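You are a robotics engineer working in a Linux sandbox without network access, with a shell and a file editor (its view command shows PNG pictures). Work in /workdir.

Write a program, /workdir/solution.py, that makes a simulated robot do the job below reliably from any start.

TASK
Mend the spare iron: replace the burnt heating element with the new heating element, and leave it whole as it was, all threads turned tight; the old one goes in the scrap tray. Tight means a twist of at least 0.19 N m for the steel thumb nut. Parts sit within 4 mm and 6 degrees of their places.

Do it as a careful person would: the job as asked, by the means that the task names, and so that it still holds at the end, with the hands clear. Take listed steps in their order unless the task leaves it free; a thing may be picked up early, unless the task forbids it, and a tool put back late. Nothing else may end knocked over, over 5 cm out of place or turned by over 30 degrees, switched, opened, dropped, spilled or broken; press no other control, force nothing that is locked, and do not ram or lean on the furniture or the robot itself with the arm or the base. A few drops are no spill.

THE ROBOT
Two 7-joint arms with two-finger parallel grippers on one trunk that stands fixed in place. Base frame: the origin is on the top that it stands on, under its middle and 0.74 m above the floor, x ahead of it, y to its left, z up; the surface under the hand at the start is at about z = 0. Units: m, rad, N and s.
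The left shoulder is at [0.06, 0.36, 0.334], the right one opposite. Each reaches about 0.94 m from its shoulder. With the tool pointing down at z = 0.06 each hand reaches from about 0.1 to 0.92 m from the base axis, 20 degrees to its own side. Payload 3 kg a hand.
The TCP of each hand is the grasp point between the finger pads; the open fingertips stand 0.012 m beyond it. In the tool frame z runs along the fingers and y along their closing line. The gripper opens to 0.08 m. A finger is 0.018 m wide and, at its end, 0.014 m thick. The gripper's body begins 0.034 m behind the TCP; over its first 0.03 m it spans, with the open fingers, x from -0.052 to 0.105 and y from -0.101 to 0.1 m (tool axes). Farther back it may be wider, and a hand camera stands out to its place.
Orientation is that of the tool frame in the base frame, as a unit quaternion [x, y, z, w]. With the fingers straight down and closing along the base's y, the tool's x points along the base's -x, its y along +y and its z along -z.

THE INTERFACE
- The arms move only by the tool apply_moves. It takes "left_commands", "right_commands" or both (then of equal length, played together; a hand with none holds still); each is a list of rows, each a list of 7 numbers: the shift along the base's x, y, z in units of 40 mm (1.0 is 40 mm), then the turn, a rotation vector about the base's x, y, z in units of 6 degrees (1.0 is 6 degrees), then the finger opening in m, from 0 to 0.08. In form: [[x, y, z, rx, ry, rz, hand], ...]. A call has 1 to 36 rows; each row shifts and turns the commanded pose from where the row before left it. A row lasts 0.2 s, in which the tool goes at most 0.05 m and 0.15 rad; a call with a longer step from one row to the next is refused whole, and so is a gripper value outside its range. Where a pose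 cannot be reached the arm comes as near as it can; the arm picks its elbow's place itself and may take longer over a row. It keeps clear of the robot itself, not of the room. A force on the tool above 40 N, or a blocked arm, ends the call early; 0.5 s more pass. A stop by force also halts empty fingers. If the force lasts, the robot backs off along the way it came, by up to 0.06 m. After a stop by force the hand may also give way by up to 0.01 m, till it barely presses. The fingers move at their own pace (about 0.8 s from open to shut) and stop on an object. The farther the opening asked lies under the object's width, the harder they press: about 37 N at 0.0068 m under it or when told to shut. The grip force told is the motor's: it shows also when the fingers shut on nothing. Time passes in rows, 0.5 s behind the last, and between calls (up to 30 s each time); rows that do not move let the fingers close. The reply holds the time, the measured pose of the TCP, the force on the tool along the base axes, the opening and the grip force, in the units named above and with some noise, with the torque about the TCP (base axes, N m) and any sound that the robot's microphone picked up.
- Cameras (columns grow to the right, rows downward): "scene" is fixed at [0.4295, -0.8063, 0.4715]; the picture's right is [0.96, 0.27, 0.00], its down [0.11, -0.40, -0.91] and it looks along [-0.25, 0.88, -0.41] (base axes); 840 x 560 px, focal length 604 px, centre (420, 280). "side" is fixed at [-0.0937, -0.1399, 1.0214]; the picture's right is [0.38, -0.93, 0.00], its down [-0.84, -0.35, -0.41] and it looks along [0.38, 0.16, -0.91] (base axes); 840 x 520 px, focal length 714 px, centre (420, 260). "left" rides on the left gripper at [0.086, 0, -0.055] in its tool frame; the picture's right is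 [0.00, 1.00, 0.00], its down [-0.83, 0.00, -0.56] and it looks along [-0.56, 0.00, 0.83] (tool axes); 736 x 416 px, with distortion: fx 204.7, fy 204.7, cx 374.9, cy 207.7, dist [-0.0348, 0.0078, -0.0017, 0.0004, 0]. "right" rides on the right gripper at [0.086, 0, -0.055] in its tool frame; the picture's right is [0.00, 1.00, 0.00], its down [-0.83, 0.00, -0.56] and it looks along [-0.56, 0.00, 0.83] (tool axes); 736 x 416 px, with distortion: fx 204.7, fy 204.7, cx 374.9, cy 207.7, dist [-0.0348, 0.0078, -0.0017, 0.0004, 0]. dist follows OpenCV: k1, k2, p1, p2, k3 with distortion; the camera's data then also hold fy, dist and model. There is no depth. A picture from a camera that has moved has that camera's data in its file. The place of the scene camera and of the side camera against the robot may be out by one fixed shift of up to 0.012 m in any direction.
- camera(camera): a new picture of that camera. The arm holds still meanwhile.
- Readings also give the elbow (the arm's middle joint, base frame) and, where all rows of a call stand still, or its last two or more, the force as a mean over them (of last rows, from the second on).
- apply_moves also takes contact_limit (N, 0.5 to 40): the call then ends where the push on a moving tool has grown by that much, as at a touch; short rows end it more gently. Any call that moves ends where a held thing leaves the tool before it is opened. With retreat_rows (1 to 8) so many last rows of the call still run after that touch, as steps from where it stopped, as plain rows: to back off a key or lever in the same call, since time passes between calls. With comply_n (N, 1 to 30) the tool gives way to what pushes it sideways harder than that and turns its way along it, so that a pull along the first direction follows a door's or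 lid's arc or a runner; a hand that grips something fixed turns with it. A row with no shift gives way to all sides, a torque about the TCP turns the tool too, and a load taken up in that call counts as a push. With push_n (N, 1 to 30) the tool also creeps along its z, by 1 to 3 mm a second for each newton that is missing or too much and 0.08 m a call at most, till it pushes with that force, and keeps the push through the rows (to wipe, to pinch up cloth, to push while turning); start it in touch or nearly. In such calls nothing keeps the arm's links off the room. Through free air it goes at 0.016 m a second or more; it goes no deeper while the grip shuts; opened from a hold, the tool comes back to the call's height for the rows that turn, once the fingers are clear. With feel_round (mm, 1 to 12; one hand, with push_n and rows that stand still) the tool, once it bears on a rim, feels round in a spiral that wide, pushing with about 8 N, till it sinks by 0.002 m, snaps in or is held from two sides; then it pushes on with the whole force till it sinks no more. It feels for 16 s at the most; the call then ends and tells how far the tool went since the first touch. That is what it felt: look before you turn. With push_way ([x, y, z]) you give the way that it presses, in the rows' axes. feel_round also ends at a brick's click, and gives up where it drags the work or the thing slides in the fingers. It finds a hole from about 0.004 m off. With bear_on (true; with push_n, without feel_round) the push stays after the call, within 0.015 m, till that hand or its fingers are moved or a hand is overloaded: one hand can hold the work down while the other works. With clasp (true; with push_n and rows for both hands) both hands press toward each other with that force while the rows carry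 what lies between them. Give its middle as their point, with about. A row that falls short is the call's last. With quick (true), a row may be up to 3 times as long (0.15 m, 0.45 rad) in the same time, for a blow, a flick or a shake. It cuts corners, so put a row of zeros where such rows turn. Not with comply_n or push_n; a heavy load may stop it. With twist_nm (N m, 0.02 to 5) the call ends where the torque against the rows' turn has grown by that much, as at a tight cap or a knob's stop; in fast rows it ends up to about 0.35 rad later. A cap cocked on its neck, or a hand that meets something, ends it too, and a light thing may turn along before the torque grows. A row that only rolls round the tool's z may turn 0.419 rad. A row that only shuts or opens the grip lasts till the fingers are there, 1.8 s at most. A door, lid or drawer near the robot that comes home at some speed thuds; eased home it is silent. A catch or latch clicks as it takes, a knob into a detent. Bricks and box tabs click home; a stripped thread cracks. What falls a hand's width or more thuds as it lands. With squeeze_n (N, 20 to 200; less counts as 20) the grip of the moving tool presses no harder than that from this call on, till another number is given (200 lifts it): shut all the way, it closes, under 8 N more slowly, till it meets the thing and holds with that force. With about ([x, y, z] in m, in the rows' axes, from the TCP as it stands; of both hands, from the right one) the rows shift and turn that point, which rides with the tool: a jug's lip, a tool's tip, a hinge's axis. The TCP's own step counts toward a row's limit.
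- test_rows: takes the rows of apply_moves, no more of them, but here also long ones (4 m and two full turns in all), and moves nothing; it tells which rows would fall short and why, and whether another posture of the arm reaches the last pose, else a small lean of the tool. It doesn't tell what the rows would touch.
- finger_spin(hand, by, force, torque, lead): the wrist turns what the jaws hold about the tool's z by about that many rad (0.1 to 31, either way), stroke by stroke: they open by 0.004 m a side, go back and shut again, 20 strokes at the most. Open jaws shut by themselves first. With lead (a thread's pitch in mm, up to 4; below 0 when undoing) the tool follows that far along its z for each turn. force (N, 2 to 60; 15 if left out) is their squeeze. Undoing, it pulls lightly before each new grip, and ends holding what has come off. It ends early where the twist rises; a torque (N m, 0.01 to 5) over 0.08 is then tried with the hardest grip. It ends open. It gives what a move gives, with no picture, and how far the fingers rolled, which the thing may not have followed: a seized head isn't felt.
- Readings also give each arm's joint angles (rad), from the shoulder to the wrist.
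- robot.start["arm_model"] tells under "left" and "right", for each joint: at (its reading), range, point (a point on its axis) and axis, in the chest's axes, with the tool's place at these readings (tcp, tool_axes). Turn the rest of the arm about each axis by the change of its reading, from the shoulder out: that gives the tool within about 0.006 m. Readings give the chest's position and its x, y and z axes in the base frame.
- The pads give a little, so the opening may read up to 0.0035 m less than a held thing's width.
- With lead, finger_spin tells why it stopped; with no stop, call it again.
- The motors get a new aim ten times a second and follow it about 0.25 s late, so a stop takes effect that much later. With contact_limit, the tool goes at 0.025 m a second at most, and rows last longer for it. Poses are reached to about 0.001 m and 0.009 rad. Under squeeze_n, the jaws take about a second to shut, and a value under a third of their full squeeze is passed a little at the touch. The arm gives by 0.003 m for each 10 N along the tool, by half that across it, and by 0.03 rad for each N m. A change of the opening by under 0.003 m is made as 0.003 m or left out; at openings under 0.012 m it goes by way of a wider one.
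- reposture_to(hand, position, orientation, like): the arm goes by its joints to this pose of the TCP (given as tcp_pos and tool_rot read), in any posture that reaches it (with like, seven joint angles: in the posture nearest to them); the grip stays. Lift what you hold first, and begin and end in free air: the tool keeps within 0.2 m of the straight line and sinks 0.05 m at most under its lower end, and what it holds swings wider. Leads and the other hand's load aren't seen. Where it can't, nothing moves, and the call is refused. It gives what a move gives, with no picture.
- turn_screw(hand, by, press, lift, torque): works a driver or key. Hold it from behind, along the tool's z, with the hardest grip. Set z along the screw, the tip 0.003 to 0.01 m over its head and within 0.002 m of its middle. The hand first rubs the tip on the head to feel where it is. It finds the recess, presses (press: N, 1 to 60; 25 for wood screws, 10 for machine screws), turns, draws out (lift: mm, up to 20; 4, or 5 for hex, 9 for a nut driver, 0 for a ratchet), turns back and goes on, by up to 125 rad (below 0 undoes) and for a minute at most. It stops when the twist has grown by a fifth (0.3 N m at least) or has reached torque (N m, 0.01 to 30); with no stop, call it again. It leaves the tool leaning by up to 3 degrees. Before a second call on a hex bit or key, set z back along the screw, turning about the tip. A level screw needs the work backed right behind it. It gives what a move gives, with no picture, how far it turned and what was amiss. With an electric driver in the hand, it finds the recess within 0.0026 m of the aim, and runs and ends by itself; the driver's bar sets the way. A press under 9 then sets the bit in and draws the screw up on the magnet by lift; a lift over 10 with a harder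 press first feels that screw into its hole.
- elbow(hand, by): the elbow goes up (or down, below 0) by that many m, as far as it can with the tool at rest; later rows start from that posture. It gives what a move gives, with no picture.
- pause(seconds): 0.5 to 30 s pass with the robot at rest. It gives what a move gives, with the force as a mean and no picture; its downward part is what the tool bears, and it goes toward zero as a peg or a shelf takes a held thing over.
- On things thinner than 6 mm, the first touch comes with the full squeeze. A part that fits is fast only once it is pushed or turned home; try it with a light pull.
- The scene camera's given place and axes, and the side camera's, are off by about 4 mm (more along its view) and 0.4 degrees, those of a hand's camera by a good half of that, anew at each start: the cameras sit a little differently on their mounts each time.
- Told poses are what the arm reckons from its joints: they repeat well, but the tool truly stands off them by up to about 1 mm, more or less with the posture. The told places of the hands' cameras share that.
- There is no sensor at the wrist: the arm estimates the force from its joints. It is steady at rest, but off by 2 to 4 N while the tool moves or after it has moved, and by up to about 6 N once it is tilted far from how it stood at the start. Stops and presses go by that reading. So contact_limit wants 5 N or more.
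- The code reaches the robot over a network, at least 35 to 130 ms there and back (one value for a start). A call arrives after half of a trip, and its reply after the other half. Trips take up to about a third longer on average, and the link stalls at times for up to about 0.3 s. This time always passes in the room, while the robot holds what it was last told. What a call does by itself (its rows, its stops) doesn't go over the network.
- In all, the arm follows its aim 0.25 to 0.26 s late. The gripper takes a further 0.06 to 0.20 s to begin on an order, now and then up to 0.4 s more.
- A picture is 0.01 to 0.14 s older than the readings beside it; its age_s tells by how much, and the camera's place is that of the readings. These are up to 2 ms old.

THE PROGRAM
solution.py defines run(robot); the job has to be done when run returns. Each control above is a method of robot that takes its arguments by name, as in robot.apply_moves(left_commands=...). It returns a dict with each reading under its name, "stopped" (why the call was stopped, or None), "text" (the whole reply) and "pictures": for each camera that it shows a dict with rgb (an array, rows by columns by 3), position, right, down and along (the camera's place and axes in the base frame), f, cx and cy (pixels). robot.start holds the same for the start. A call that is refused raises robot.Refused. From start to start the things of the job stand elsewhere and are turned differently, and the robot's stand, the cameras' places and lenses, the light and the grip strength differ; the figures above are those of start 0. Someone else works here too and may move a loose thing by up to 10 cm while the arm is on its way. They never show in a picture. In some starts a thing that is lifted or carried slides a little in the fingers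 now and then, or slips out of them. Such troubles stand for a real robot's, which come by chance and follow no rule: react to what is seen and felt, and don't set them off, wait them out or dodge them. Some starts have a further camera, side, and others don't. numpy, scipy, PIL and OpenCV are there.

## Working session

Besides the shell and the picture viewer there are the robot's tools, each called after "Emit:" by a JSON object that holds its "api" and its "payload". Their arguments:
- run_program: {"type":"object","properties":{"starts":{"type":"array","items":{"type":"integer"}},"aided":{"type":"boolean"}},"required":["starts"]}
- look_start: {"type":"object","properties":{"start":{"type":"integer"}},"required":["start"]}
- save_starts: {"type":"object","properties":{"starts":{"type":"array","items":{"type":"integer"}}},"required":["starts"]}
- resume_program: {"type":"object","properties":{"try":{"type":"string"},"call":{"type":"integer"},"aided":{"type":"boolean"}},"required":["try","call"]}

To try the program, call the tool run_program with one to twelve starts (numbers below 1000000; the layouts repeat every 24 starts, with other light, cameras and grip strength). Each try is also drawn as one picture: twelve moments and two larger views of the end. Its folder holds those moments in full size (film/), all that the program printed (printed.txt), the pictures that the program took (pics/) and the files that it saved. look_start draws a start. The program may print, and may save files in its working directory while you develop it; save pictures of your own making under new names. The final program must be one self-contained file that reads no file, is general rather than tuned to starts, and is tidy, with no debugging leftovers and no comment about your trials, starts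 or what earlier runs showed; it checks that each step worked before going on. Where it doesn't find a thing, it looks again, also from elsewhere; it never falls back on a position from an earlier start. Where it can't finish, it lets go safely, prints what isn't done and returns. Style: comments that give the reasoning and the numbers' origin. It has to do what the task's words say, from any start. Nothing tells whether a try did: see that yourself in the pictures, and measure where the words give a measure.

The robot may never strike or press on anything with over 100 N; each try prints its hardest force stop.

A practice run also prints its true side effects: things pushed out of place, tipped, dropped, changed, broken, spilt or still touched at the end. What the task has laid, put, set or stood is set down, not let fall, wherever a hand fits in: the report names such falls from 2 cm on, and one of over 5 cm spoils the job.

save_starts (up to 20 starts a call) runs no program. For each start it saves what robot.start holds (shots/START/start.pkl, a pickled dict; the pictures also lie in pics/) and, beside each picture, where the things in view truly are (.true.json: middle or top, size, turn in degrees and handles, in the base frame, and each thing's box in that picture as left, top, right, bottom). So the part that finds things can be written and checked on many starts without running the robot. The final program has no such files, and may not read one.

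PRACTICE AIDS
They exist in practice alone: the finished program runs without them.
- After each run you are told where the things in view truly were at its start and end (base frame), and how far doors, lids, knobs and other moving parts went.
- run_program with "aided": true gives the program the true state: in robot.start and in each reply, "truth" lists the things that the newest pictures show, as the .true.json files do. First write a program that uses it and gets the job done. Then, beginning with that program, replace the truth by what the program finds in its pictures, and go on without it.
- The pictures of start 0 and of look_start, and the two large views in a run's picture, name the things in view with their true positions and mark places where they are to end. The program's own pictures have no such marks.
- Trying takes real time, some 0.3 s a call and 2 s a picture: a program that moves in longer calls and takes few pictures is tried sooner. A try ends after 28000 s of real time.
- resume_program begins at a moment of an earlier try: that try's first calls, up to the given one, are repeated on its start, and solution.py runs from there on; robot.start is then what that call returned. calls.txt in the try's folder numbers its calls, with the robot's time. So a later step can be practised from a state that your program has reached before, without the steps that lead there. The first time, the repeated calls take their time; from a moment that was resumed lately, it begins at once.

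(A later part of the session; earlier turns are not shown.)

```bash
cd /workdir; cat src/d_see.py src/e_arm.py
```

```text
# ---------------------------------------------------------------------------
# Seeing. A thing is found by laying its edges over the pictures: a coarse
# search over place and yaw, then a least-squares fit to the nearest edges.
# ---------------------------------------------------------------------------

# Slack of a thing that lies flat on something of known height.
FLAT = np.r_[0.05, 0.05, 0.0002, np.radians([0.1, 0.1, 20])]
# The stated error of a hand camera on its mount, with some room to spare.
MOUNT = np.r_[0.003, 0.003, 0.004, np.radians([0.5, 0.5, 0.5])]
# The colour whose fall marks each look, as weights of red, green, blue.
HUES = np.array([[0, 0, 0], [-1, -1, -1], [1, 1, 1], [3, -3, 0], [1.5, 1.5, -3]]) / 3
# Contrast is taken as a share of the brightness, so that it is the same in
# shade; BLACK is added to that, or the grain of dark things would count.
BLACK = 25
FAINT = 0.02      # contrast per pixel that just stands clear of the grain


class View:
    """A hand camera's picture. mount is that camera's error on its mount,
    shared by all its views; hand is the gripper, which hides part of it."""

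    def __init__(self, picture, mount, hand):
        self.told = np.eye(4)
        self.told[:3] = np.column_stack([picture[k] for k in ("right", "down", "along", "position")])
        self.mount, self.hand = mount, hand
        self.focal = np.array([picture["f"], picture.get("fy", picture["f"])])
        self.centre = np.array([picture["cx"], picture["cy"]])
        self.lens = picture.get("dist", np.zeros(5))
        self.colour = cv2.GaussianBlur(picture["rgb"].astype(np.float32), (0, 0), 0.6)
        self.size = np.array(self.colour.shape[1::-1])
        self.fields = {}

    @property
    def pose(self):
        return self.told @ pose_of(self.mount[:3], self.mount[3:])

    def from_tool(self):
        """The same view in the tool frame, for what the hand holds."""
        view = copy.copy(self)
        view.told, view.hand = inverse(self.hand.pose) @ self.told, Thing(self.hand.shape, np.eye(4))
        return view

    def project(self, points):
        """Pixels of points; what is out of view comes out negative."""
        x, y, z = np.moveaxis(carry(inverse(self.pose), points), -1, 0)
        x, y = x / np.maximum(z, 0.005), y / np.maximum(z, 0.005)
        k1, k2, p1, p2, k3 = self.lens
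        r2 = x * x + y * y
        grow = 1 + r2 * (k1 + r2 * (k2 + r2 * k3))
        bent = np.stack([x * grow + 2 * p1 * x * y + p2 * (r2 + 2 * x * x),
                         y * grow + 2 * p2 * x * y + p1 * (r2 + 2 * y * y)], axis=-1)
        pixels = bent * self.focal + self.centre
        inside = (z > 0.005) & (r2 < 6) & np.all((pixels > 3) & (pixels < self.size - 4), axis=-1)
        return np.where(inside[..., None], pixels, -1e3)

    def looks(self, thing):
        """What each point of a thing's edges looks like from here."""
        shape = thing.shape
        sight = carry(inverse(thing.pose), self.pose[:3, 3]) - shape.points
        front1, front2 = dot(sight, shape.n1) > 0, dot(sight, shape.n2) > 0
        return np.where(front1 != front2, shape.outline, np.where(front1, shape.crease, UNSEEN))

    def edges(self, thing, others=()):
        """The points of a thing's edges that can be seen: place, pixel,
        outward way in the picture, look, and length in pixels."""
        shape, eye, look = thing.shape, self.pose[:3, 3], self.looks(thing)
        pick = np.flatnonzero(look != UNSEEN)
        pick = pick[self.project(carry(thing.pose, shape.points[pick]))[:, 0] > 0]
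        for cover in (self.hand, thing, *others):
            pick = pick[~cover.hides(eye, carry(thing.pose, shape.points[pick]))]
        points = carry(thing.pose, shape.points[pick])
        pixels = self.project(points)
        along, out = (self.project(points + 1e-5 * way[pick] @ thing.pose[:3, :3].T) - pixels
                      for way in (shape.along, unit(shape.out)))
        normal = unit(along[:, ::-1] * [1, -1])
        normal *= np.where(dot(normal, out) < 0, -1, 1)[:, None]
        length = np.linalg.norm(along, axis=1) * 1e5 * shape.length[pick]
        return points, pixels, normal, look[pick], np.minimum(length, 4)

    def nearest_edges(self, pixels, normal, look, reach):
        """How far out the best edge within reach lies, and its strength."""
        steps = np.arange(-2 * reach - 2, 2 * reach + 3) / 2
        profile = 0
        for aside in (-1, 0, 1):
            grid = (pixels + aside * normal[:, ::-1] * [1, -1])[:, None] + steps[:, None] * normal[:, None]
            profile += cv2.remap(self.colour, grid.astype(np.float32), None, cv2.INTER_CUBIC,
                                 borderMode=cv2.BORDER_REPLICATE) / 3
        fall = profile[:, :-2] - profile[:, 2:]
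        strength = np.where((look == ANY)[:, None], np.sqrt(np.mean(fall ** 2, axis=2)),
                            dot(fall, HUES[look][:, None]))
        before, here, after = strength[:, :-2], strength[:, 1:-1], strength[:, 2:]
        peak = np.where((here >= before) & (here > after), here, 0).clip(0)
        peak /= profile[:, 2:-2].mean(axis=2) + BLACK
        # Of two edges, the nearer wins unless it is much the weaker.
        best = np.argmax(np.sqrt(peak) * np.exp(-0.7 * (steps[2:-2] / reach) ** 2), axis=1)
        a, b, c, peak = (v[np.arange(len(best)), best] for v in (before, here, after, peak))
        between = np.clip(0.5 * (a - c) / np.minimum(a - 2 * b + c, -1e-9), -0.5, 0.5)
        return steps[2:-2][best] + between / 2, peak

    def field(self, blur):
        """Edge directions at twice their angle, so that light-to-dark and
        dark-to-light agree and clutter cancels; blurred for a coarse search."""
        if blur not in self.fields:
            level = np.log(self.colour + BLACK)
            gx, gy = (cv2.Sobel(level, cv2.CV_32F, *d, scale=1 / 8) for d in ((1, 0), (0, 1)))
            field = np.dstack([np.mean(gx * gx - gy * gy, axis=2), np.mean(2 * gx * gy, axis=2)])
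            field /= np.mean(gx * gx + gy * gy, axis=2, keepdims=True) + FAINT ** 2
            self.fields[blur] = cv2.GaussianBlur(field, (0, 0), blur)
        return self.fields[blur]

    def agreement(self, thing, offsets, blur):
        """How well a thing's edges lie along those of the picture, for each
        of many shifts. Seventy points tell enough, and keep it quick."""
        shape = thing.shape
        pick = np.flatnonzero(self.looks(thing) != UNSEEN)
        pick = pick[~thing.hides(self.pose[:3, 3], carry(thing.pose, shape.points[pick]))]
        if not len(pick):
            return np.zeros(len(offsets))
        run = np.cumsum(shape.length[pick])
        pick = pick[np.searchsorted(run, (np.arange(70) + 0.5) / 70 * run[-1])]
        points = carry(thing.pose, shape.points[pick]) + offsets[:, None]
        pixels = self.project(points)
        x, y = np.moveaxis(self.project(points + 1e-4 * shape.along[pick] @ thing.pose[:3, :3].T) - pixels, -1, 0)
        field = cv2.remap(self.field(blur), pixels.astype(np.float32), None, cv2.INTER_NEAREST)
        return np.mean((field[..., 0] * (y * y - x * x) - field[..., 1] * 2 * x * y) / (x * x + y * y + 1e-12), axis=1)


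def fit(views, things, others=(), reaches=(6, 4, 3, 2, 2), mount=False):
    """Moves things, within their slack, onto the edges in the views, and
    sets their match. With mount, the camera's error is found as well."""
    slack = np.concatenate([t.slack for t in things] + [MOUNT])
    pivots = [t.middle if t.pivot is None else t.pivot for t in things]
    moved = np.concatenate([np.zeros(6 * len(things)), views[0].mount])
    free = slice(None) if mount else slice(-6)
    for reach in reaches:
        rows, offsets, weights, owners, lengths = [], [], [], [], []
        for view in views:
            camera = view.pose
            for k, thing in enumerate(things):
                rest = [t for t in (*things, *others) if t is not thing]
                points, pixels, normal, look, length = view.edges(thing, rest)
                if not len(points):
                    continue
                offset, strength = view.nearest_edges(pixels, normal, look, reach)
                # Pixels outward for each metre that a point moves.
                pull = np.column_stack([dot(view.project(points + 1e-5 * way) - pixels, normal)
                                        for way in np.eye(3)]) * 1e5
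                pull[np.abs(pull).max(axis=1) > 1e5] = 0
                row = np.zeros((len(points), len(slack)))
                row[:, 6 * k:6 * k + 6] = np.hstack([pull, np.cross(points - pivots[k], pull)])
                row[:, -6:-3] = -pull @ camera[:3, :3]
                row[:, -3:] = -np.cross(points - camera[:3, 3], pull) @ camera[:3, :3]
                rows.append(row[:, free])
                offsets.append(offset)
                weights.append(strength ** 4 / (strength ** 4 + FAINT ** 4))
                lengths.append(length)
                owners.append(np.full(len(points), k))
        if not rows:
            for thing in things:
                thing.seen = thing.match = 0.0
            return
        rows, offsets, weights, owners, lengths = map(
            np.concatenate, (rows, offsets, weights, owners, lengths))
        miss = offsets
        for scale in (1.0, 0.5, 0.3, 0.25):
            # Edges that disagree with the rest lose their say. Eight pixels
            # of edge count as one measure that is good to a pixel.
            say = weights * lengths / 8 / (1 + (miss / (scale * reach)) ** 2) ** 2
            step = np.linalg.solve((rows.T * say) @ rows + np.diag(slack[free] ** -2.0),
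                                   rows.T @ (say * offsets) - (moved / slack ** 2)[free])
            miss = offsets - rows @ step
        moved[free] += step
        if mount:
            views[0].mount[:] = moved[-6:]
        for k, thing in enumerate(things):
            thing.pose = nudged(thing.pose, step[6 * k:6 * k + 6], pivots[k])
            own = lengths * (owners == k)
            thing.seen = own.sum()
            thing.match = np.sum(own * weights * np.exp(-(miss / 1.2) ** 2)) / (own.sum() + 10)


def climb(views, thing, hops):
    """A fit may settle on the wrong edges, a few pixels from the right ones.
    So the two best fits are begun anew from ever shorter hops aside."""

    def fitted(pose):
        guess = Thing(thing.shape, pose, thing.slack, thing.pivot)
        fit(views, [guess])
        return guess

    fits = [fitted(thing.pose)]
    for scale in (1, 1, 0.5, 0.25):
        fits += [fitted(pose_of(*np.split(scale * hop, 2)) @ best.pose) for best in fits[:2] for hop in hops]
        fits.sort(key=lambda guess: -guess.match)
    return fits[0]


def spun(thing, most=180):
    """Copies of a thing turned about the upright, so finely that its ends
    move by 9 mm from one to the next; the thing as it is comes first."""
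    step = 0.009 / thing.shape.radius
    count = int(np.radians(most) / step)
    return [Thing(thing.shape, nudged(thing.pose, np.r_[0, 0, 0, k * step * UP], thing.middle), thing.slack)
            for k in sorted(range(-count, count + 1), key=abs)]


def search(views, guesses, span, others=(), plane=np.eye(3)[:2], tries=5):
    """The best fit among the guesses (things), each tried at all places
    within span in a plane. The first guess is also fitted as it stands."""
    first = guesses[0]
    step = np.clip(min(span / 8, first.shape.radius / 6), 0.001, 0.007)
    steps = np.arange(-int(span / step), int(span / step) + 1) * step
    grid = np.stack(np.meshgrid(steps, steps), axis=-1).reshape(-1, 2)
    offsets = grid[np.linalg.norm(grid, axis=1) <= span] @ plane
    scores = 0
    for view in views:
        blur = np.clip(0.6 * step * view.focal[0] / np.linalg.norm(first.middle - view.pose[:3, 3]), 1, 5)
        scores = scores + np.array([view.agreement(guess, offsets, round(2 * blur) / 2) for guess in guesses])
    best = np.unravel_index(np.argsort(-scores, axis=None)[:400], scores.shape)
    # Where a twin is known to lie, a fit would only find that.
    found, places = [], [carry(twin.pose, twin.shape.probes) for twin in others if twin.shape is first.shape]
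    for guess, offset in [(first, np.zeros(3))] + [(guesses[g], offsets[o]) for g, o in zip(*best)]:
        thing = Thing(guess.shape, pose_of(offset) @ guess.pose, guess.slack, guess.pivot)
        place = carry(thing.pose, thing.shape.probes)
        if all(np.linalg.norm(place - other, axis=1).max() > 0.12 * thing.shape.radius + 0.002 for other in places):
            fit(views, [thing], others)
            found.append(thing)
            places.append(place)
            if len(found) > tries:
                break
    # A fit that is half out of view matches more easily, so it counts for less.
    return max(found, key=lambda thing: thing.match * thing.seen ** 0.3)
# ---------------------------------------------------------------------------
# The arms.
# ---------------------------------------------------------------------------

DOWN = turn(y=180)           # fingers down, closing along y, camera toward the robot
# A wall shelf overhangs the bench, out of all the hand cameras' sight. These
# are its two lower front corners (x, z) with the robot standing at its nearest.
SHELF = ((0.223, 0.714), (0.243, 0.694))
# Left to itself the elbow rides high, into that shelf. So it is kept swung
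# inward: most when the arm points ahead, less when it points across, where
# the camera mast is near. These are bearings of the wrist and their swings.
SWINGS = ((-65, -35, -10), (25, 33, 48))
HEADROOM = 0.085             # the forearm's radius of 0.06, and 0.025 to spare
WRIST_ROOM = 0.067           # the wrist's radius of 0.055, and 0.012 to spare
# The mast's foot and direction. Nearer than 0.08 m to it, the robot throws its
# elbow over to the other side, through the shelf; MAST_ROOM stays clear of that.
MAST, MAST_ROOM = (np.array([0, 0, 0.1]), unit(np.array([-0.1, 0, 0.45]))), 0.098
# The same holds nearer than this to the middle of the other arm's shoulder:
# for the forearm's axis, and for the hub that stands 0.08 m out from the wrist.
SHOULDER_ROOM = np.array([[0.252], [0.184]])
# Joint angles of either arm in such a posture, with the wrist straight ahead.
AHEAD = np.array([-1.5, -0.55, 1.5, 2.4, 0.75, 0.9, 0.0])


def roll_of(change):
    """The share of a change of pose that is a turn about z, in rad."""
    return np.arctan2(change[1, 0] - change[0, 1], change[0, 0] + change[1, 1])


def between(start, end, roll=0.0, stride=0.03):
    """Poses along a straight line, a row apart. Of the two ways round the
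    tool's z, it takes the one nearer to roll."""
    change = inverse(start) @ end
    roll += (roll_of(change) - roll + np.pi) % (2 * np.pi) - np.pi
    lean = rotvec_of(change @ pose_of(rotvec=-roll * UP))
    way = end[:3, 3] - start[:3, 3]
    count = int(max(np.linalg.norm(way) / stride, (abs(roll) + np.linalg.norm(lean)) / 0.14)) + 1
    return [pose_of(k * way) @ start @ pose_of(rotvec=k * lean) @ pose_of(rotvec=k * roll * UP)
            for k in np.arange(1, count + 1) / count]


class Chain:
    """An arm's joints, to foresee which poses it can take. tall: the things
    on the bench that stand high enough for the wrist to meet them."""

    def __init__(self, model, chest, tall):
        self.at, self.tall = np.array(model["at"]), tall
        self.low, self.high = np.array(model["range"]).T
        # A straighter shoulder, elbow or wrist leaves the arm's motion ill defined.
        self.high[1], self.low[[3, 5]] = -0.08, (0.5, 0.25)
        # The elbow can't be swung while one of these is within 0.2 rad of its end.
        self.low[[0, 2]] += 0.22
        self.high[[0, 2]] -= 0.22
        self.points, self.axes = np.array(model["point"]) + chest, unit(np.array(model["axis"]))
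        self.skew = np.cross(np.eye(3), self.axes[:, None])
        self.tool = pose_of(np.add(model["tcp"], chest), rotvec_of(np.array(model["tool_axes"]).T))
        self.side = np.sign(self.points[1, 1])

    def place(self, angles):
        """The tool's pose, and each joint's point and axis."""
        change = (angles - self.at)[:, None, None]
        turns = np.tile(np.eye(4), (7, 1, 1))
        turns[:, :3, :3] += np.sin(change) * self.skew + (1 - np.cos(change)) * self.skew @ self.skew
        turns[:, :3, 3] = self.points - dot(turns[:, :3, :3], self.points[:, None])
        for k in range(1, 7):
            turns[k] = turns[k - 1] @ turns[k]
        points = dot(turns[:, :3, :3], self.points[:, None]) + turns[:, :3, 3]
        return turns[6] @ self.tool, points, dot(turns[:, :3, :3], self.axes[:, None])

    def swing(self, points, extra=0.0):
        """How far the elbow is swung inward and how far it should be, in
        degrees, and the way in which it would have to go."""
        line, upper = unit(points[4] - points[1]), points[3] - points[1]
        inward = unit(np.array([line[1], -line[0], 0])) * self.side
        top = unit(UP - line[2] * line)
        wanted = np.interp(np.degrees(np.arctan2(line[1] * self.side, line[0])), *SWINGS) + extra
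        way = np.cos(np.radians(wanted)) * inward - np.sin(np.radians(wanted)) * top
        return np.degrees(np.arctan2(upper @ inward, upper @ top)), wanted, way

    def posture(self, pose, angles=None, swung=True, extra=0.0):
        """The joint angles for a pose, or None: with the elbow swung as it should
        be (or extra degrees more), or else as the robot finds them, by the least
        change. Given the angles of a pose nearby, the wrist rolls on from them."""
        fresh = angles is None
        if fresh:
            angles = AHEAD.copy()
            x, y = (pose[:3, 3] - self.points[1])[:2]
            angles[0] -= self.side * np.arctan2(y, x)
            angles[6] -= self.side * roll_of(inverse(self.place(angles)[0]) @ pose)
        for _ in range(25):
            tool, points, axes = self.place(angles)
            way = self.swing(points, extra)[2] * swung
            gap = np.append(pose_gap(tool, pose), way @ (points[1] - points[3]))
            if np.abs(gap).max() < 0.001:
                middle = (self.low[6] + self.high[6]) / 2
                return angles - np.eye(7)[6] * fresh * 2 * np.pi * round((angles[6] - middle) / (2 * np.pi))
            moves = np.cross(axes[:, None], [tool[:3, 3], points[3]] - points[:, None])
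            rates = np.column_stack([moves[:, 0], axes, moves[:, 1] @ way * (np.arange(7) < 3)])
            step = rates @ np.linalg.solve(rates.T @ rates + 1e-5 * np.eye(7), gap)
            angles = angles + step * min(1, 0.5 / np.abs(step).max())
        return None

    def room(self, angles):
        """How much room is left to each joint's limits, and to the shelf, the
        mast, the other shoulder and the tall things."""
        _, points, axes = self.place(angles)
        forearm = points[4] + np.linspace(0, 0.31, 8)[:, None] * axes[4] * self.side
        links = np.vstack([forearm, points[3] + np.linspace(-0.06, 0.06, 3)[:, None] * axes[3]])
        wrist = np.array([forearm[:2], points[4] + np.outer((-0.08, 0.08), axes[5])])
        shelf = min(np.hypot((x - links[:, 0]).clip(0), (z - links[:, 2]).clip(0)).min() for x, z in SHELF)
        mast = np.linalg.norm(np.cross(links - MAST[0], MAST[1]), axis=1).min()
        shoulder = np.linalg.norm(wrist - points[1] * [1, -1, 1], axis=2) - SHOULDER_ROOM
        tall = min([thing.distance(wrist).min() for thing in self.tall if thing.pose is not None], default=1)
        return np.r_[np.minimum(angles - self.low, self.high - angles),
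                     shelf - HEADROOM, mast - MAST_ROOM, shoulder.min(), tall - WRIST_ROOM]

    def can_follow(self, path, spare):
        """Whether each joint keeps spare rad from its limits along a path, and
        the arm has room. A tight start may be left, but not kept."""
        angles, least = None, None
        for pose in path:
            angles = self.posture(pose, angles)
            if angles is None:
                return False
            room = self.room(angles) - np.repeat([spare, 0.004], (7, 4))
            least = np.minimum(room - 0.01, 0) if least is None else least
            if np.any(room < least):
                return False
        return room.min() >= 0

    def leeway(self, angles):
        """The room, and how much farther the elbow may drift either way, in rad."""
        swing, wanted, _ = self.swing(self.place(angles)[1])
        return np.r_[self.room(angles), np.radians([swing - 10, wanted + 18 - swing])]

    def stretch(self, angles, path):
        """How many rows of a path pass before the leeway is used up."""
        least = np.minimum(self.leeway(angles) - 0.001, 0)
        for count, pose in enumerate(path):
            angles = self.posture(pose, angles, swung=False)
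            if angles is None or np.any(self.leeway(angles) < least):
                return count
        return len(path)


@functools.lru_cache(maxsize=None)
def hand_shape(millimetres, in_view=False):
    return solid(*gripper(millimetres / 1000)[3 if in_view else 0:])


class Astray(Trouble):
    """A thing is not where it was thought to be, and has to be looked for."""

    def __init__(self, thing, sign):
        super().__init__(f"the {thing.name} {sign}")
        self.thing = thing


class Arm:
    """One arm with its camera. readings are shared: each reply tells of both."""

    def __init__(self, robot, side, readings, tall):
        self.robot, self.side, self.readings = robot, side, readings
        self.chain = Chain(robot.start["arm_model"][side], np.array(robot.start["chest position"]), tall)
        self.mount, self.calibrated = np.zeros(6), False
        self.opening = 0.08
        # The part in the fingers, the same as a thing in the tool frame, and its grip.
        self.part = self.load = self.grip = None

    def read(self, name):
        return self.readings[f"{self.side}_{name}"]

    @property
    def pose(self):
        return pose_of(self.read("tcp_pos"), Rotation.from_quat(self.read("tool_rot")).as_rotvec())

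    @property
    def angles(self):
        return np.array(self.read("joint angles"))

    @property
    def hold(self):
        """The grip as it was last seen to be."""
        return Grip(inverse(self.load.pose), self.grip.width)

    @property
    def flipped(self):
        """Whether the shoulder or the elbow has gone over to its other side."""
        return self.angles[1] > 0 or self.chain.swing(self.chain.place(self.angles)[1])[0] < 3

    def hand(self, pose, opening=None, in_view=False):
        opening = self.read("gripper_width") if opening is None else opening
        return Thing(hand_shape(round(1000 * opening), in_view), pose)

    def call(self, control, **arguments):
        """Gives a control to the robot; tells why it stopped, if it did."""
        try:
            reply = getattr(self.robot, control)(**arguments)
        except self.robot.Refused as refusal:
            raise Trouble(f"the {self.side} arm refused to move: {refusal}") from None
        self.readings.update(reply)
        if self.part:
            self.part.pose = self.pose @ self.load.pose
            # The pads give by up to 3.5 mm; any narrower, and they are empty.
            if self.read("gripper_width") < self.grip.width - 0.005:
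                raise Astray(self.forget(), "is not in the fingers")
        return reply["stopped"] or ""

    def view(self, picture=None):
        picture = picture or self.robot.camera(camera=self.side)["pictures"][self.side]
        return View(picture, self.mount, self.hand(self.pose, in_view=True))

    def forget(self):
        part, self.part, self.load, self.grip = self.part, None, None, None
        return part

    def play(self, path, rest=2, **options):
        """Runs through the poses and lets the arm settle; tells why it stopped."""
        units = np.repeat([0.04, np.radians(6)], 3)
        steps = [pose_gap(a, b) / units for a, b in zip([self.pose] + path, path)] + [np.zeros(6)] * rest
        rows = [step.tolist() + [self.opening] for step in steps]
        return self.call("apply_moves", **{f"{self.side}_commands": rows}, **options)

    def reposture(self, pose, angles):
        stopped = self.call("reposture_to", hand=self.side, position=pose[:3, 3].tolist(),
                            orientation=Rotation.from_matrix(pose[:3, :3]).as_quat().tolist(), like=angles.tolist())
        if stopped:
            raise Trouble(f"the {self.side} arm could not change its posture: {stopped}")

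    def set_elbow(self, path=()):
        """Swings the elbow so that it stays in bounds for as much of a path as can be."""
        pose, chain = self.pose, self.chain
        postures = (chain.posture(pose, self.angles, extra=extra) for extra in (0, -6, 6, -12, 12))
        angles = max((a for a in postures if a is not None), default=self.angles,
                     key=lambda a: (min(chain.room(a).min(), 0), chain.stretch(a, path)))
        now, then = chain.place(self.angles)[1], chain.place(angles)[1]
        # Lowering a flipped elbow would only swing it farther out.
        if abs(chain.swing(now)[0] - chain.swing(then)[0]) > 3 and not self.flipped:
            self.call("elbow", hand=self.side, by=then[3, 2] - now[3, 2])

    def prepare(self, goal):
        """Sets the elbow for a straight move beforehand. The tool's true place
        changes a little with the posture, so that comes before the last look."""
        path = between(self.pose, goal, stride=0.015)
        if self.chain.stretch(self.angles, path) < len(path):
            self.set_elbow(path)

    def follow(self, path, **touch):
        """Goes along a path, halting wherever the elbow has to be set. With a
        contact_limit it may end at a touch, and tells whether it did."""
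        while path:
            count = self.chain.stretch(self.angles, path[:24])
            if count < min(len(path), 5):
                self.set_elbow(path[:24])
                count = max(self.chain.stretch(self.angles, path[:24]), 2)
            piece, path = path[:count], path[count:]
            stopped = self.play(piece, rest=0 if path else 2, **touch)
            if stopped and touch:
                return True
            if stopped or np.abs(pose_gap(self.pose, piece[-1]) / np.repeat([0.008, 0.06], 3)).max() > 1:
                raise Trouble(f"the {self.side} hand did not get to {piece[-1][:3, 3].round(3)} {stopped}")
        return False

    def move(self, goal, stride=0.03):
        self.follow(between(self.pose, goal, stride=stride))

    def feel(self, goal, stride=0.005, limit=6):
        """A slow straight move that ends at a touch; tells whether it did.
        The force estimate is off by up to 4 N in motion, hence 6 N."""
        return self.follow(between(self.pose, goal, stride=stride), contact_limit=limit)

    def sweep(self, way):
        """How far the wrist can roll that way, in rad. It stays 0.2 short of what
        limits it, as the robot does. More than 2 would swing the elbow too far."""
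        path = [self.pose @ pose_of(rotvec=0.1 * k * way * UP) for k in range(1, 23)]
        return 0.1 * max(self.chain.stretch(self.angles, path) - 2, 0)

    def jaws(self, opening):
        self.opening = opening
        self.play([], rest=4, squeeze_n=200)
```

```bash
cd /workdir; cat src/f_bench.py; sed -n 1,250p src/g_job.py
```

```text
# ---------------------------------------------------------------------------
# The bench: what stands where, and ways for the hand between those things.
# ---------------------------------------------------------------------------

# The workplace round the repair mat, in the base's axes: the bench's ends,
# the wall behind it, and the laundry tub and cloth dish at its right end.
BENCH_X, BENCH_Y = (-0.39, 0.41), (-0.6, 0.6)
ROOM = solid(box((0.41, 0.5), (-0.8, 0.8), (0.0, 0.5)),
             box((0.01, 0.3), (-0.595, -0.395), (0.0, 0.085)),
             box((0.03, 0.28), (-0.58, -0.41), (0.0, 0.145)),
             box((-0.15, 0.02), (-0.62, -0.42), (0.0, 0.06)))
# The feet and shoulders of the robot's arms, and its camera mast, in the base frame.
FEET = solid(*(drum(0.06, y, zs, radius) for y in (-0.36, 0.36)
               for zs, radius in (((0.0, 0.25), 0.088), ((0.25, 0.42), 0.135))),
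             box((-0.11, 0.085), (-0.05, 0.05), (0.0, 0.1)), np.vstack([ring(0, 0, 0.1, 0.03), ring(-0.1, 0, 0.55, 0.03)]))


def clearance(thing, obstacles, enough=0.04):
    """How near a thing comes to any of the obstacles, up to enough."""
    probes, middle = carry(thing.pose, thing.shape.probes), thing.middle
    for other in obstacles:
        if other.distance(middle) < thing.shape.radius + enough:
            enough = min(enough, other.distance(probes).min())
            if other.shape.radius < 0.2:     # a stud can pass between the probes of the hand
                enough = min(enough, thing.distance(carry(other.pose, other.shape.probes)).min())
    return enough


def route(arm, start, goal, obstacles, opening=None, load=None):
    """A path from start to goal: up, across and down, in a bow if need be; or None."""

    def room(pose):
        moving = [arm.hand(pose, opening)] + ([Thing(load.shape, pose @ load.pose)] if load else [])
        return min(min(clearance(thing, obstacles, 0.015), thing.bottom) for thing in moving)

    ends = [arm.chain.posture(pose) for pose in (start, goal)]
    if ends[0] is None or not arm.chain.can_follow([goal], 0.02):
        return None
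    # The wrist's joint can't go all the way round, so it sets the way of the roll.
    roll = arm.chain.side * (ends[0][6] - ends[1][6])
    # Straight up and down, the hand is sure to a millimetre. Going across, it
    # cuts corners, so it gets 12 mm wherever there is that much.
    least, wide = (min(room(start), enough) - 0.001 for enough in (0.003, 0.011))
    a, b = start[:3, 3], goal[:3, 3]
    side = unit(np.cross(UP, b - a))
    bows = (0.0, 0.06, -0.06, 0.12, -0.12) if np.linalg.norm((b - a)[:2]) > 0.1 else (0.0,)
    # Best at the height of the higher end or over it. A hand that is near its
    # joints' limits may have to stay lower, or to rise turning or reaching out.
    low, high = sorted((a[2], b[2]))
    heights = sorted({high, *(max(low, z) for z in (0.1, 0.14, 0.18, 0.22, 0.26))},
                     key=lambda z: (z < high, abs(z - high)))
    turning = between(start, pose_of(a - b) @ goal, roll)
    outsets = [(start, 0.0)]
    if wide > 0.003:
        outward = unit((a - arm.chain.points[1]) * [1, 1, 0])
        outsets += [(turning[len(turning) // 2], roll / 2), (pose_of(0.06 * outward) @ start, 0.0)]
    for (outset, rolled), margin, height in itertools.product(outsets, (0.012, 0.005), heights):
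        first, last = at_height(outset, height), at_height(goal, height)
        up, down = ([] if np.allclose(p, q) else between(p, q, r) for p, q, r in ((start, first, rolled), (last, goal, 0)))
        if (min(room(first), room(last)) < margin or any(room(pose) < least for pose in down)
                or any(room(pose) < (least if outset is start else wide) for pose in up)):
            continue
        straight = between(first, last, roll - rolled, stride=0.025)
        share = np.arange(1, len(straight) + 1) / len(straight)
        for bow in bows:
            across = [pose_of(side * bow * np.sin(np.pi * k)) @ pose for k, pose in zip(share, straight)]
            # A row at rest keeps each corner sharp.
            path = up + up[-1:] + across + across[-1:] * bool(down) + down
            if all(room(pose) >= margin for pose in across) and arm.chain.can_follow([start] + path, 0.02):
                return path
    return None


def parking_spots(arm, origin):
    """The points of the bench's free left end that the left hand can work at."""
    spots = np.array([(x, y, 0) for x in np.arange(0.0, 0.4, 0.015) for y in np.arange(0.15, 0.6, 0.015)]) + origin
    # With the tool down, the arm works well this far from its shoulder.
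    spots = spots[np.abs(np.linalg.norm(spots[:, :2] - (0.06, 0.36), axis=1) - 0.525) < 0.2]
    return spots[[arm.chain.can_follow([shift(x, y, 0.02) @ turn(z=-45) @ DOWN], 0.0) for x, y, _ in spots]]


def room_at(points, obstacles, origin):
    """The room round each row of points. The bench's edge gets 20 mm more: what falls there is lost."""
    edge = origin[1] + BENCH_Y[1] - 0.02 - points[..., 1]
    return np.min([edge] + [other.distance(points) for other in obstacles], axis=(0, 2))


def allot_parking(parts, spots, obstacles, taken, origin):
    """Gives each part one of the spots, clear of the room that is taken by
    the hand later on. The biggest part chooses first."""
    for part in parts:
        best, grip = (-1.0, None), part.grips[0]
        hand = hand_shape(round(1000 * grip.opening))
        for yaw in part.parking_yaws:
            pose = turn(z=yaw) @ part.upright
            room = room_at(carry(pose, part.shape.probes[::2]) + spots[:, None], obstacles + taken, origin)
            good = np.argsort(-room)[:120]
            points = carry(pose @ grip.pose, hand.probes[::3]) + spots[good, None]
            room = np.minimum(room[good], np.min([other.distance(points).min(axis=1) for other in obstacles], axis=0))
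            worth = room.clip(None, 0.028) - 0.02 * np.linalg.norm(spots[good] - origin, axis=1)
            if worth.max() > best[0]:
                best = (worth.max(), pose_of(spots[good[worth.argmax()]]) @ pose, room[worth.argmax()])
        if best[2] < 0.005:
            raise Trouble(f"there is no room to lay the {part.name} aside")
        part.asides = [pose_of(-origin) @ best[1]]
        taken = taken + [Thing(solid(part.shape.probes), best[1]), Thing(hand, best[1] @ grip.pose)]


class Grip:
    """A tool pose in a part's own frame, and the part's width between the fingers.
    slant: how far the hand leans while the part is upright."""

    def __init__(self, pose, width):
        self.pose, self.width, self.opening = pose, width, min(width + 0.018, 0.08)
        self.slant = tilt_of(pose @ DOWN)


class Part(Thing):
    """A thing of the job. grips: the best first; makeshifts: grips that only
    serve to lay it better; seat: its pose in the iron; entry: how far over its
    seat it first meets the sole or the studs; tilts: the ways in which it can
    lie, as turns about its y; asides: poses in which it can be laid aside, in
    the frame of the bench."""

    def __init__(self, name, shape, slack=FLAT, grips=(), makeshifts=(), seat=np.eye(4), entry=0.0,
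                 tilts=(0,), parking_yaws=(0,)):
        super().__init__(shape, None, slack)
        self.name, self.grips, self.makeshifts = name, list(grips), list(makeshifts)
        self.seat, self.entry, self.tilts, self.parking_yaws = seat, entry, tilts, parking_yaws
        self.upright, self.asides = self.laid(pose_of(-shape.middle), UP), []

    def laid(self, pose, up, z=0.0):
        """The pose next to this one in which it lies at height z, with its direction up on top."""
        way = pose[:3, :3] @ up
        axis = unit(np.cross(way, UP) + 1e-9 * pose[:3, 1])
        pose = nudged(pose, np.r_[0, 0, 0, np.arccos(way[2].clip(-1, 1)) * axis], carry(pose, self.shape.middle))
        return shift(z=z - Thing(self.shape, pose).bottom) @ pose

    def lyings(self, z, slack, sight=UP):
        """For each way that it can lie at height z, guesses at all yaws. They
        are moved along a line of sight, so as to look the same from there."""
        for tilt in self.tilts:
            guess = Thing(self.shape, self.laid(self.pose, carry(turn(y=tilt), UP), z), slack)
            guess.pose = pose_of(sight * [1, 1, 0] * (guess.middle - self.middle)[2] / sight[2]) @ guess.pose
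            yield spun(guess, 0 if self.shape is NUT and tilt % 180 == 0 else 180)

    def tipped(self, grip, tilt):
        """Its pose on the bench in a grip, when the hand leans so as to give it that tilt."""
        axis = unit(np.cross(grip.pose[:3, 2], UP) + [0, 1e-9, 0])
        pose = DOWN @ inverse(grip.pose)
        return self.laid(pose_of(-carry(pose, self.shape.middle)) @ pose, carry(pose_of(rotvec=np.radians(tilt) * axis), UP))


def make_parts():
    # The fingers reach 14 mm beyond the TCP, so each grip takes the top 12 to
    # 24 mm of the part and stays clear of what lies under it.
    grips = [Grip(shift(z=0.1425) @ turn(z=yaw) @ DOWN, 0.0245) for yaw in (0, -90, 90, 180, -45, 45)]
    # A nut that has fallen may lie on both its rims, on its head's rim or upside
    # down. Near the bench the hand can lean by 30 degrees toward its camera and
    # by 50 away from it, so a slanting grip can tip it by a quarter turn.
    ways = [(slant, z, side, yaw) for slant, z in ((40, 0.137), (62, 0.137), (130, 0.13), (152, 0.13))
            for side in range(0, 360, 45) for yaw in (0, 180)]
    # Out of a tight corner it is first fetched by an upright hand, turned any way.
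    ways += [(slant, 0.1345, 0, yaw + off) for slant in (0, 62, 90, 180) for off in (0, 20, -20, 45) for yaw in (0, 180, 90, -90)]
    makeshifts = [Grip(shift(z=z) @ turn(z=side) @ turn(y=slant) @ turn(z=yaw) @ DOWN @ shift(z=-0.007), 0.018)
                  for slant, z, side, yaw in sorted(ways, key=lambda way: way[0])]
    nuts = [Part(f"{end} nut", NUT, FLAT * [1, 1, 1, 1, 1, 1e-3], grips, makeshifts, shift(y=y), entry=0.015,
                 tilts=(0, 58, 90, 180), parking_yaws=range(-135, 46, 45)) for end, y in zip(("rear", "front"), STUDS)]
    grips = [Grip(shift(0, 0.009, 0.114) @ turn(z=yaw) @ DOWN, 0.030) for yaw in (-90, 90)]
    # A handle that has fallen lies on its feet's edges and its bar, and is taken by a post.
    makeshifts = [Grip(shift(0, y, 0.074) @ turn(y=side * slant) @ turn(z=yaw) @ DOWN @ shift(z=-0.004), 0.031)
                  for slant in (68, 72, 101) for side in (1, -1) for y in STUDS for yaw in (0, 180)]
    handle = Part("handle", HANDLE, FLAT, grips, makeshifts, entry=0.089, tilts=(0, 101, -101),
                  parking_yaws=range(-30, 151, 30))
    # The studs stand higher than the hand's body and camera while it holds the
    # knob. Turned 35 degrees off their line, it lets both pass beside it.
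    grips = [Grip(shift(0, 0.009, 0.068) @ turn(z=yaw) @ DOWN, 0.031) for yaw in (-55, -125, 55, 125)]
    cover = Part("cover", COVER, FLAT, grips, entry=0.092, parking_yaws=range(-75, 121, 15))
    # The block lies only 30 mm behind the rear stud. Taken near one end, with
    # the hand leaning out that way, it lets the stud pass beside the body.
    grips = [Grip(shift(side * 0.02, 0.0876, 0.046) @ turn(y=side * lean) @ turn(z=90 - 90 * side * way) @ DOWN, 0.0146)
             for way in (1, -1) for lean in (22, 32) for side in (1, -1)]
    # Where that hand has no room, the block can be taken across its middle or
    # by its ends, or the tube by one leg; upright, or leaning along the pads.
    holds = [(shift(0, 0.0876, 0.044), 0.0146), (shift(0, 0.0876, 0.044) @ turn(z=90), 0.0684)]
    holds += [(shift(x, y, 0.0335) @ turn(z=90), 0.009) for y in (0.045, 0.012) for x in (-0.032, 0.032)]
    # Leaning, the corners of the fingers dip 2.5 mm lower than their ends did.
    makeshifts = [Grip(shift(z=0.0025 * bool(lean)) @ hold @ turn(z=yaw) @ turn(y=lean) @ DOWN, width)
                  for hold, width in holds for lean in (0, 25, -20, 40) for yaw in (0, 180)]
    # An element may lie aslant, with one end on the spare part board.
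    aslant = np.r_[0.05, 0.05, 0.004, np.radians([4, 4, 20])]
    elements = [Part(f"{age} element", ELEMENT, aslant, grips, makeshifts, entry=0.012) for age in ("burnt", "new")]
    for element in elements:
        # The spare lies to the right of the mat, where both hands reach.
        element.asides = [shift(x, y) @ turn(z=yaw) @ element.upright for yaw in (0, 30, -30, 60, -60, 90, -90)
                          for y in (-0.255, -0.2, -0.3) for x in (0.06, 0.1, 0.02, 0.14)]
    return nuts, handle, cover, *elements


# ---------------------------------------------------------------------------
# The job.
# ---------------------------------------------------------------------------

# An arm that is not needed waits folded at its own side, the elbow behind it.
RESTING = np.array([-0.5, -0.55, -0.45, 2.8, -0.3, 0.88, 0.0])
# Where an arm takes up its work. On the way between the two the hand rises by
# 0.1 m, so both lie low enough to keep the wrist under the shelf.
READY = {"left": shift(0.3, 0.0, 0.22) @ DOWN, "right": shift(0.33, -0.14, 0.22) @ DOWN}
SURE = 0.35        # the match from which a thing counts as seen; true fits give 0.6 to 0.95
THREAD = 0.006     # a nut takes the thread this far over its seat; the pitch is 1 mm
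TIGHT = 0.25       # N m: the task's 0.19, and room for the noise of the wrist's estimate
# What can slide between the pads, in the tool's axes: along and about x, y and
# z. Slides are looked for in hops of that kind; most go down as well.
IN_HAND = np.r_[0.004, 0.0005, 0.004, np.radians([1.5, 8, 3])]
SLIDES = [np.r_[x, 0, z, np.radians([0, lean, roll])] for z in (0, 0.004)
          for x, lean, roll in ((0, 0, 0), (0.003, 0, 0), (-0.003, 0, 0), (0, 5, 0), (0, -5, 0), (0, 0, 4), (0, 0, -4))]
SLIDES.append(np.r_[0, 0, -0.004, 0, 0, 0])
# Slack of a thing that may lie on anything, and of one that was seen a moment
# ago: the hand's told place is off by up to 1 mm, more or less with the posture.
LOOSE = np.r_[0.05, 0.05, 0.004, np.radians([5, 5, 20])]
SETTLED = np.r_[0.001, 0.001, 0.0002, np.radians([0.1, 0.1, 0.5])]
# What a part may lie on: the bench, the tray's floor, the mat or the spare part
# board, the sole, and the cover when laid aside and when in its place.
LEVELS = (0.0, 0.004, 0.008, 0.018, 0.034, 0.052)
# How much room the hand is to have: to things and to the bench top in m, and to
# its joints' limits in rad. The last resorts are BARE for what is in hand, and
# GRAZING for what is to be taken: the hand is drawn a little large, and goes by feel.
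AMPLE, FAIR, SCANT = (0.007, 0.001, 0.17), (0.0045, 0.0, 0.09), (0.002, 0.0, 0.02)
BARE, GRAZING = (0.001, -0.003, 0.01), (-0.0015, 0.0, 0.01)
# The bores leave the studs about 1 mm of play. A part that catches is tried
# once more as it is then seen to sit, and then one and two plays aside.
RETRIES = [np.zeros(3)] * 2 + [*ring(0, 0, 0, 0.001, count=5), *ring(0, 0, 0, -0.002, count=7)]


def misfit(part, pose):
    """How far any point of a part is from where it would be at a pose."""
    # A nut is round, so only its axis counts.
    points = np.outer((0.122, 0.147), UP) if part.shape is NUT else part.shape.probes
    return np.linalg.norm(carry(part.pose, points) - carry(pose, points), axis=1).max()


class Job:
    def __init__(self, robot):
        self.nuts, self.handle, self.cover, self.burnt, self.new = make_parts()
        self.parts = [*self.nuts, self.handle, self.cover, self.burnt, self.new]
        self.mat, self.sole = Part("mat", MAT), Part("sole", SOLE)
        self.tray, self.leaflet = Part("scrap tray", TRAY), Part("leaflet", LEAFLET)
        self.bench = Thing(ROOM, None)
        self.start, readings = robot.start, dict(robot.start)
        self.left, self.right = (Arm(robot, side, readings, [self.bench, self.leaflet]) for side in ("left", "right"))
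        self.arm = None       # only one arm is over the bench at a time
        self.patience = 15    # how often a thing may go astray before the job is given up

    def parking(self):
        return parking_spots(self.left, self.bench.pose[:3, 3])

    def things(self, *apart):
        """All that is known to stand in the way, of the hand or of its sight."""
        things = [self.bench, self.mat, self.sole, self.tray, self.leaflet, *self.parts]
        return [Thing(FEET, np.eye(4))] + [Thing(TRAY_WALLS, t.pose) if t is self.tray else t
                                           for t in things if t.pose is not None and t not in apart]

    def seated(self):
        return [p for p in self.parts if p.pose is not None and misfit(p, self.sole.pose @ p.seat) < 0.008]

    # -- Moving about --------------------------------------------------------

    def way_to(self, *goals):
        """A path to the first of the goals that the hand can get to, or None."""
        arm = self.arm
        paths = (route(arm, arm.pose, goal, self.things(arm.part), load=arm.load) for goal in goals)
        return next(filter(None, paths), None)

    def travel(self, *goals):
        """Goes to one of the goals, if need be by way of where the arm takes up its work."""
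        arm, ready = self.arm, READY[self.arm.side]
        path = not arm.flipped and self.way_to(*goals)
        if not path:
            arm.follow(self.way_to(ready))
            if arm.flipped:
                arm.reposture(ready, arm.chain.posture(ready))
            path = self.way_to(*goals)
        if not path:
            raise Trouble(f"the {arm.side} hand has no clear way to {goals[0][:3, 3].round(3)}")
        arm.follow(path)

    def rest(self, arm):
        if arm is self.arm:
            self.travel(READY[arm.side])
            self.arm = None
        arm.reposture(arm.chain.place(RESTING)[0], RESTING)

    def wake(self, arm):
        """Sends the other arm to rest and brings this one over the bench."""
        if arm is not self.arm:
            self.rest(self.right if arm is self.left else self.left)
            arm.reposture(READY[arm.side], arm.chain.posture(READY[arm.side]))
            self.arm = arm
        if not arm.calibrated and self.sole.pose is not None:
            self.calibrate()

    # -- Looking -------------------------------------------------------------

    def outlooks(self, point, heights=(0.24,), yaws=(0, -70, 70, -140, 140)):
        """Pictures of a point from each side that the hand can get to."""
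        for yaw in yaws:
            path = self.way_to(*(shift(*point[:2], z) @ turn(z=yaw) @ shift(-back, aside) @ DOWN
                                 for back in (0.0, 0.07, -0.05, 0.14) for z in heights for aside in (0, 0.08, -0.08)))
            if path:
                self.arm.follow(path)
                yield self.arm.view()

    def sightings(self, thing, span, guesses, earlier=()):
        """Looks for a thing within span of the guesses, and then farther afield: from where
        the hand is, then from all round. Gives each picture that shows it, and sets its pose."""
        middle = thing.middle
        for offset in (np.zeros(3), *ring(0, 0, 0, 1.5 * span, count=6)):
            moved = [Thing(guess.shape, pose_of(offset) @ guess.pose, guess.slack) for guess in guesses]
            for view in itertools.chain([self.arm.view()], self.outlooks(middle + offset)):
                found = search([*earlier, view], moved, span, self.things(thing))
                if found.match > SURE + 0.1:
                    thing.pose = found.pose
                    yield view
        raise Trouble(f"the {thing.name} is nowhere to be seen")

    def find(self, thing, span, guesses, earlier=()):
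        return next(self.sightings(thing, span, guesses, earlier))

    def find_part(self, part):
        """Finds a part that may lie any way up, on anything. A second look, from close by
        and from another side, has to bear out the first; it also tells the height."""
        guesses = [Thing(part.shape, part.pose, LOOSE)]
        guesses += [guess for z in LEVELS[1::2] for way in part.lyings(z, LOOSE) for guess in way]
        for view in self.sightings(part, 0.15, guesses):
            yaws = sorted(range(-150, 91, 30), key=lambda yaw: abs(abs(yaw - yaw_of(self.arm.pose @ DOWN)) - 60))
            closer = self.outlooks(part.middle, part.middle[2] + np.array([0.11, 0.15, 0.2]), yaws)
            views, sight = [view, *itertools.islice(closer, 1)], part.middle - view.pose[:3, 3]
            ways = [way for z in LEVELS for slack in (FLAT, LOOSE) for way in part.lyings(z, slack, sight)]
            fits = [search(views, way, 0.01, self.things(part), tries=2)
                    for way in ways + [[Thing(part.shape, part.pose, LOOSE)]]]
            # More freedom always fits a little better, so it has to be clearly better.
            best = max(fits, key=lambda thing: thing.match + 0.03 * (thing.slack is FLAT))
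            if best.match > SURE + 0.15:
                part.pose = best.pose
                return

    def track(self, thing, views, slack=None):
        """Refits a thing to the views. The newest has to bear it out alone."""
        others = self.things(thing)
        check = Thing(thing.shape, thing.pose, thing.slack if slack is None else slack)
        fit(views[-1:], [check], others)
        if check.seen < 1500 * thing.shape.radius:     # too little of it shows to tell
            return
        if check.match < SURE or misfit(thing, check.pose) > 0.01:
            raise Astray(thing, "is not where it was")
        thing.pose = check.pose
        if len(views) > 1:
            fit(views, [thing], others, reaches=(3, 2, 2))

    def round_views(self, yaws):
        """Pictures of the iron from several sides, from just over the nuts."""
        views = []
        for yaw in yaws:
            self.travel(*(shift(*self.sole.pose[:2, 3], 0.19) @ shift(*aside) @ turn(z=yaw * self.arm.chain.side) @ DOWN
                          for aside in ((0, 0), (0.02, 0.05), (0.03, 0.09), (-0.04, 0))))
            views.append(self.arm.view())
        return views

    def calibrate(self):
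        """Turning the hand over the iron tells the camera's error on its mount
        from the iron's place: the first turns with the hand, the second stays."""
        views = self.round_views((0, -90, -180))
        iron = [self.mat, self.sole] + [p for p in self.seated() if p is not self.burnt]
        on_mat = [inverse(self.mat.pose) @ thing.pose for thing in iron]
        fit(views, [self.mat], self.things(self.mat), reaches=(12, 9, 6, 4, 3), mount=True)
        for thing, pose in zip(iron, on_mat):
            thing.pose = self.mat.pose @ pose
        fit(views, iron, reaches=(4, 3, 2, 2), mount=True)
        if self.mat.match < 0.5:
            raise Trouble(f"the {self.arm.side} camera's pictures of the mat don't agree")
        self.arm.calibrated = True

    def survey(self):
        first = self.left.view(self.start["pictures"]["left"])
        # Back and down first: that takes the forearms away from the shelf.
        for arm in (self.left, self.right):
            x, y, _ = arm.pose[:3, 3]
            arm.play(between(arm.pose, shift(max(x - 0.08, 0.36), y, 0.29) @ DOWN))
        self.wake(self.left)
        self.travel(shift(z=0.05) @ READY["left"])
        self.mat.pose = shift(0.3, -0.05)
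        view = self.find(self.mat, 0.18, spun(self.mat, 90))
        # The mat looks the same both ways round; the cover's outline does not.
        ways = [Thing(COVER, self.mat.pose @ turn(z=yaw), FLAT) for yaw in (0, 180)]
        for way in ways:
            fit([view], [way], [Thing(HANDLE, way.pose)])
        self.mat.pose = self.mat.pose @ turn(z=0 if ways[0].match > ways[1].match else 180)
        for thing in (self.sole, *self.nuts, self.handle, self.cover, self.burnt):
            thing.pose = self.mat.pose @ thing.seat
        self.bench.pose = pose_of(self.mat.pose[:3, 3])
        self.calibrate()
        self.burnt.pose = self.sole.pose
        self.travel(self.bench.pose @ shift(z=0.26) @ DOWN)
        # The leaflet stands behind the mat, the tray to its left, the spare to its right.
        self.leaflet.pose = self.bench.pose @ shift(x=0.28)
        self.find(self.leaflet, 0.18, spun(self.leaflet, 15), [first])
        self.tray.pose = self.bench.pose @ shift(0.05, 0.3)
        self.find(self.tray, 0.15, spun(self.tray, 90))
        self.travel(*(shift(0.34, self.bench.pose[1, 3] - y, 0.22) @ turn(z=-30) @ DOWN for y in (0.17, 0.14, 0.1)))
        self.new.pose = self.bench.pose @ shift(0.05, -0.26, LEVELS[2]) @ self.new.upright
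        self.find_part(self.new)

    def recover(self, thing):
        """Backs off and finds a thing that has gone astray."""
        arm = self.arm
        if not arm.part:
            arm.jaws(min(arm.read("gripper_width") + 0.018, 0.08))
        arm.feel(shift(z=np.clip(0.21 - arm.pose[2, 3], 0.0, 0.1)) @ arm.pose, limit=15)
        iron = [self.sole, *self.seated()]
        if thing in iron:
            if arm.part:     # it would hide the iron
                self.bring(arm.part, self.asides(arm.part), 0.015)
            # The whole iron may have been moved. Its uppermost wide part shows best where to.
            lead = self.cover if self.cover in iron else self.sole
            before = lead.pose
            self.find(lead, 0.12, spun(lead, 60))
            for other in iron:
                if other is not lead:
                    other.pose = lead.pose @ inverse(before) @ other.pose
            self.look_over(self.sole)
        if thing is self.tray:
            self.find(thing, 0.15, spun(thing, 90))
        elif thing is not self.sole:
            self.find_part(thing)

    def persist(self, step, *arguments):
        """Does a step, and finds again whatever turns out to have moved."""
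        while True:
            try:
                return step(*arguments)
            except Astray as astray:
                self.patience -= 1
                if self.patience < 0:
                    raise Trouble(f"{astray}, after too many mishaps") from None
                thing = astray.thing
            self.persist(self.recover, thing)

    # -- Planning ------------------------------------------------------------
```

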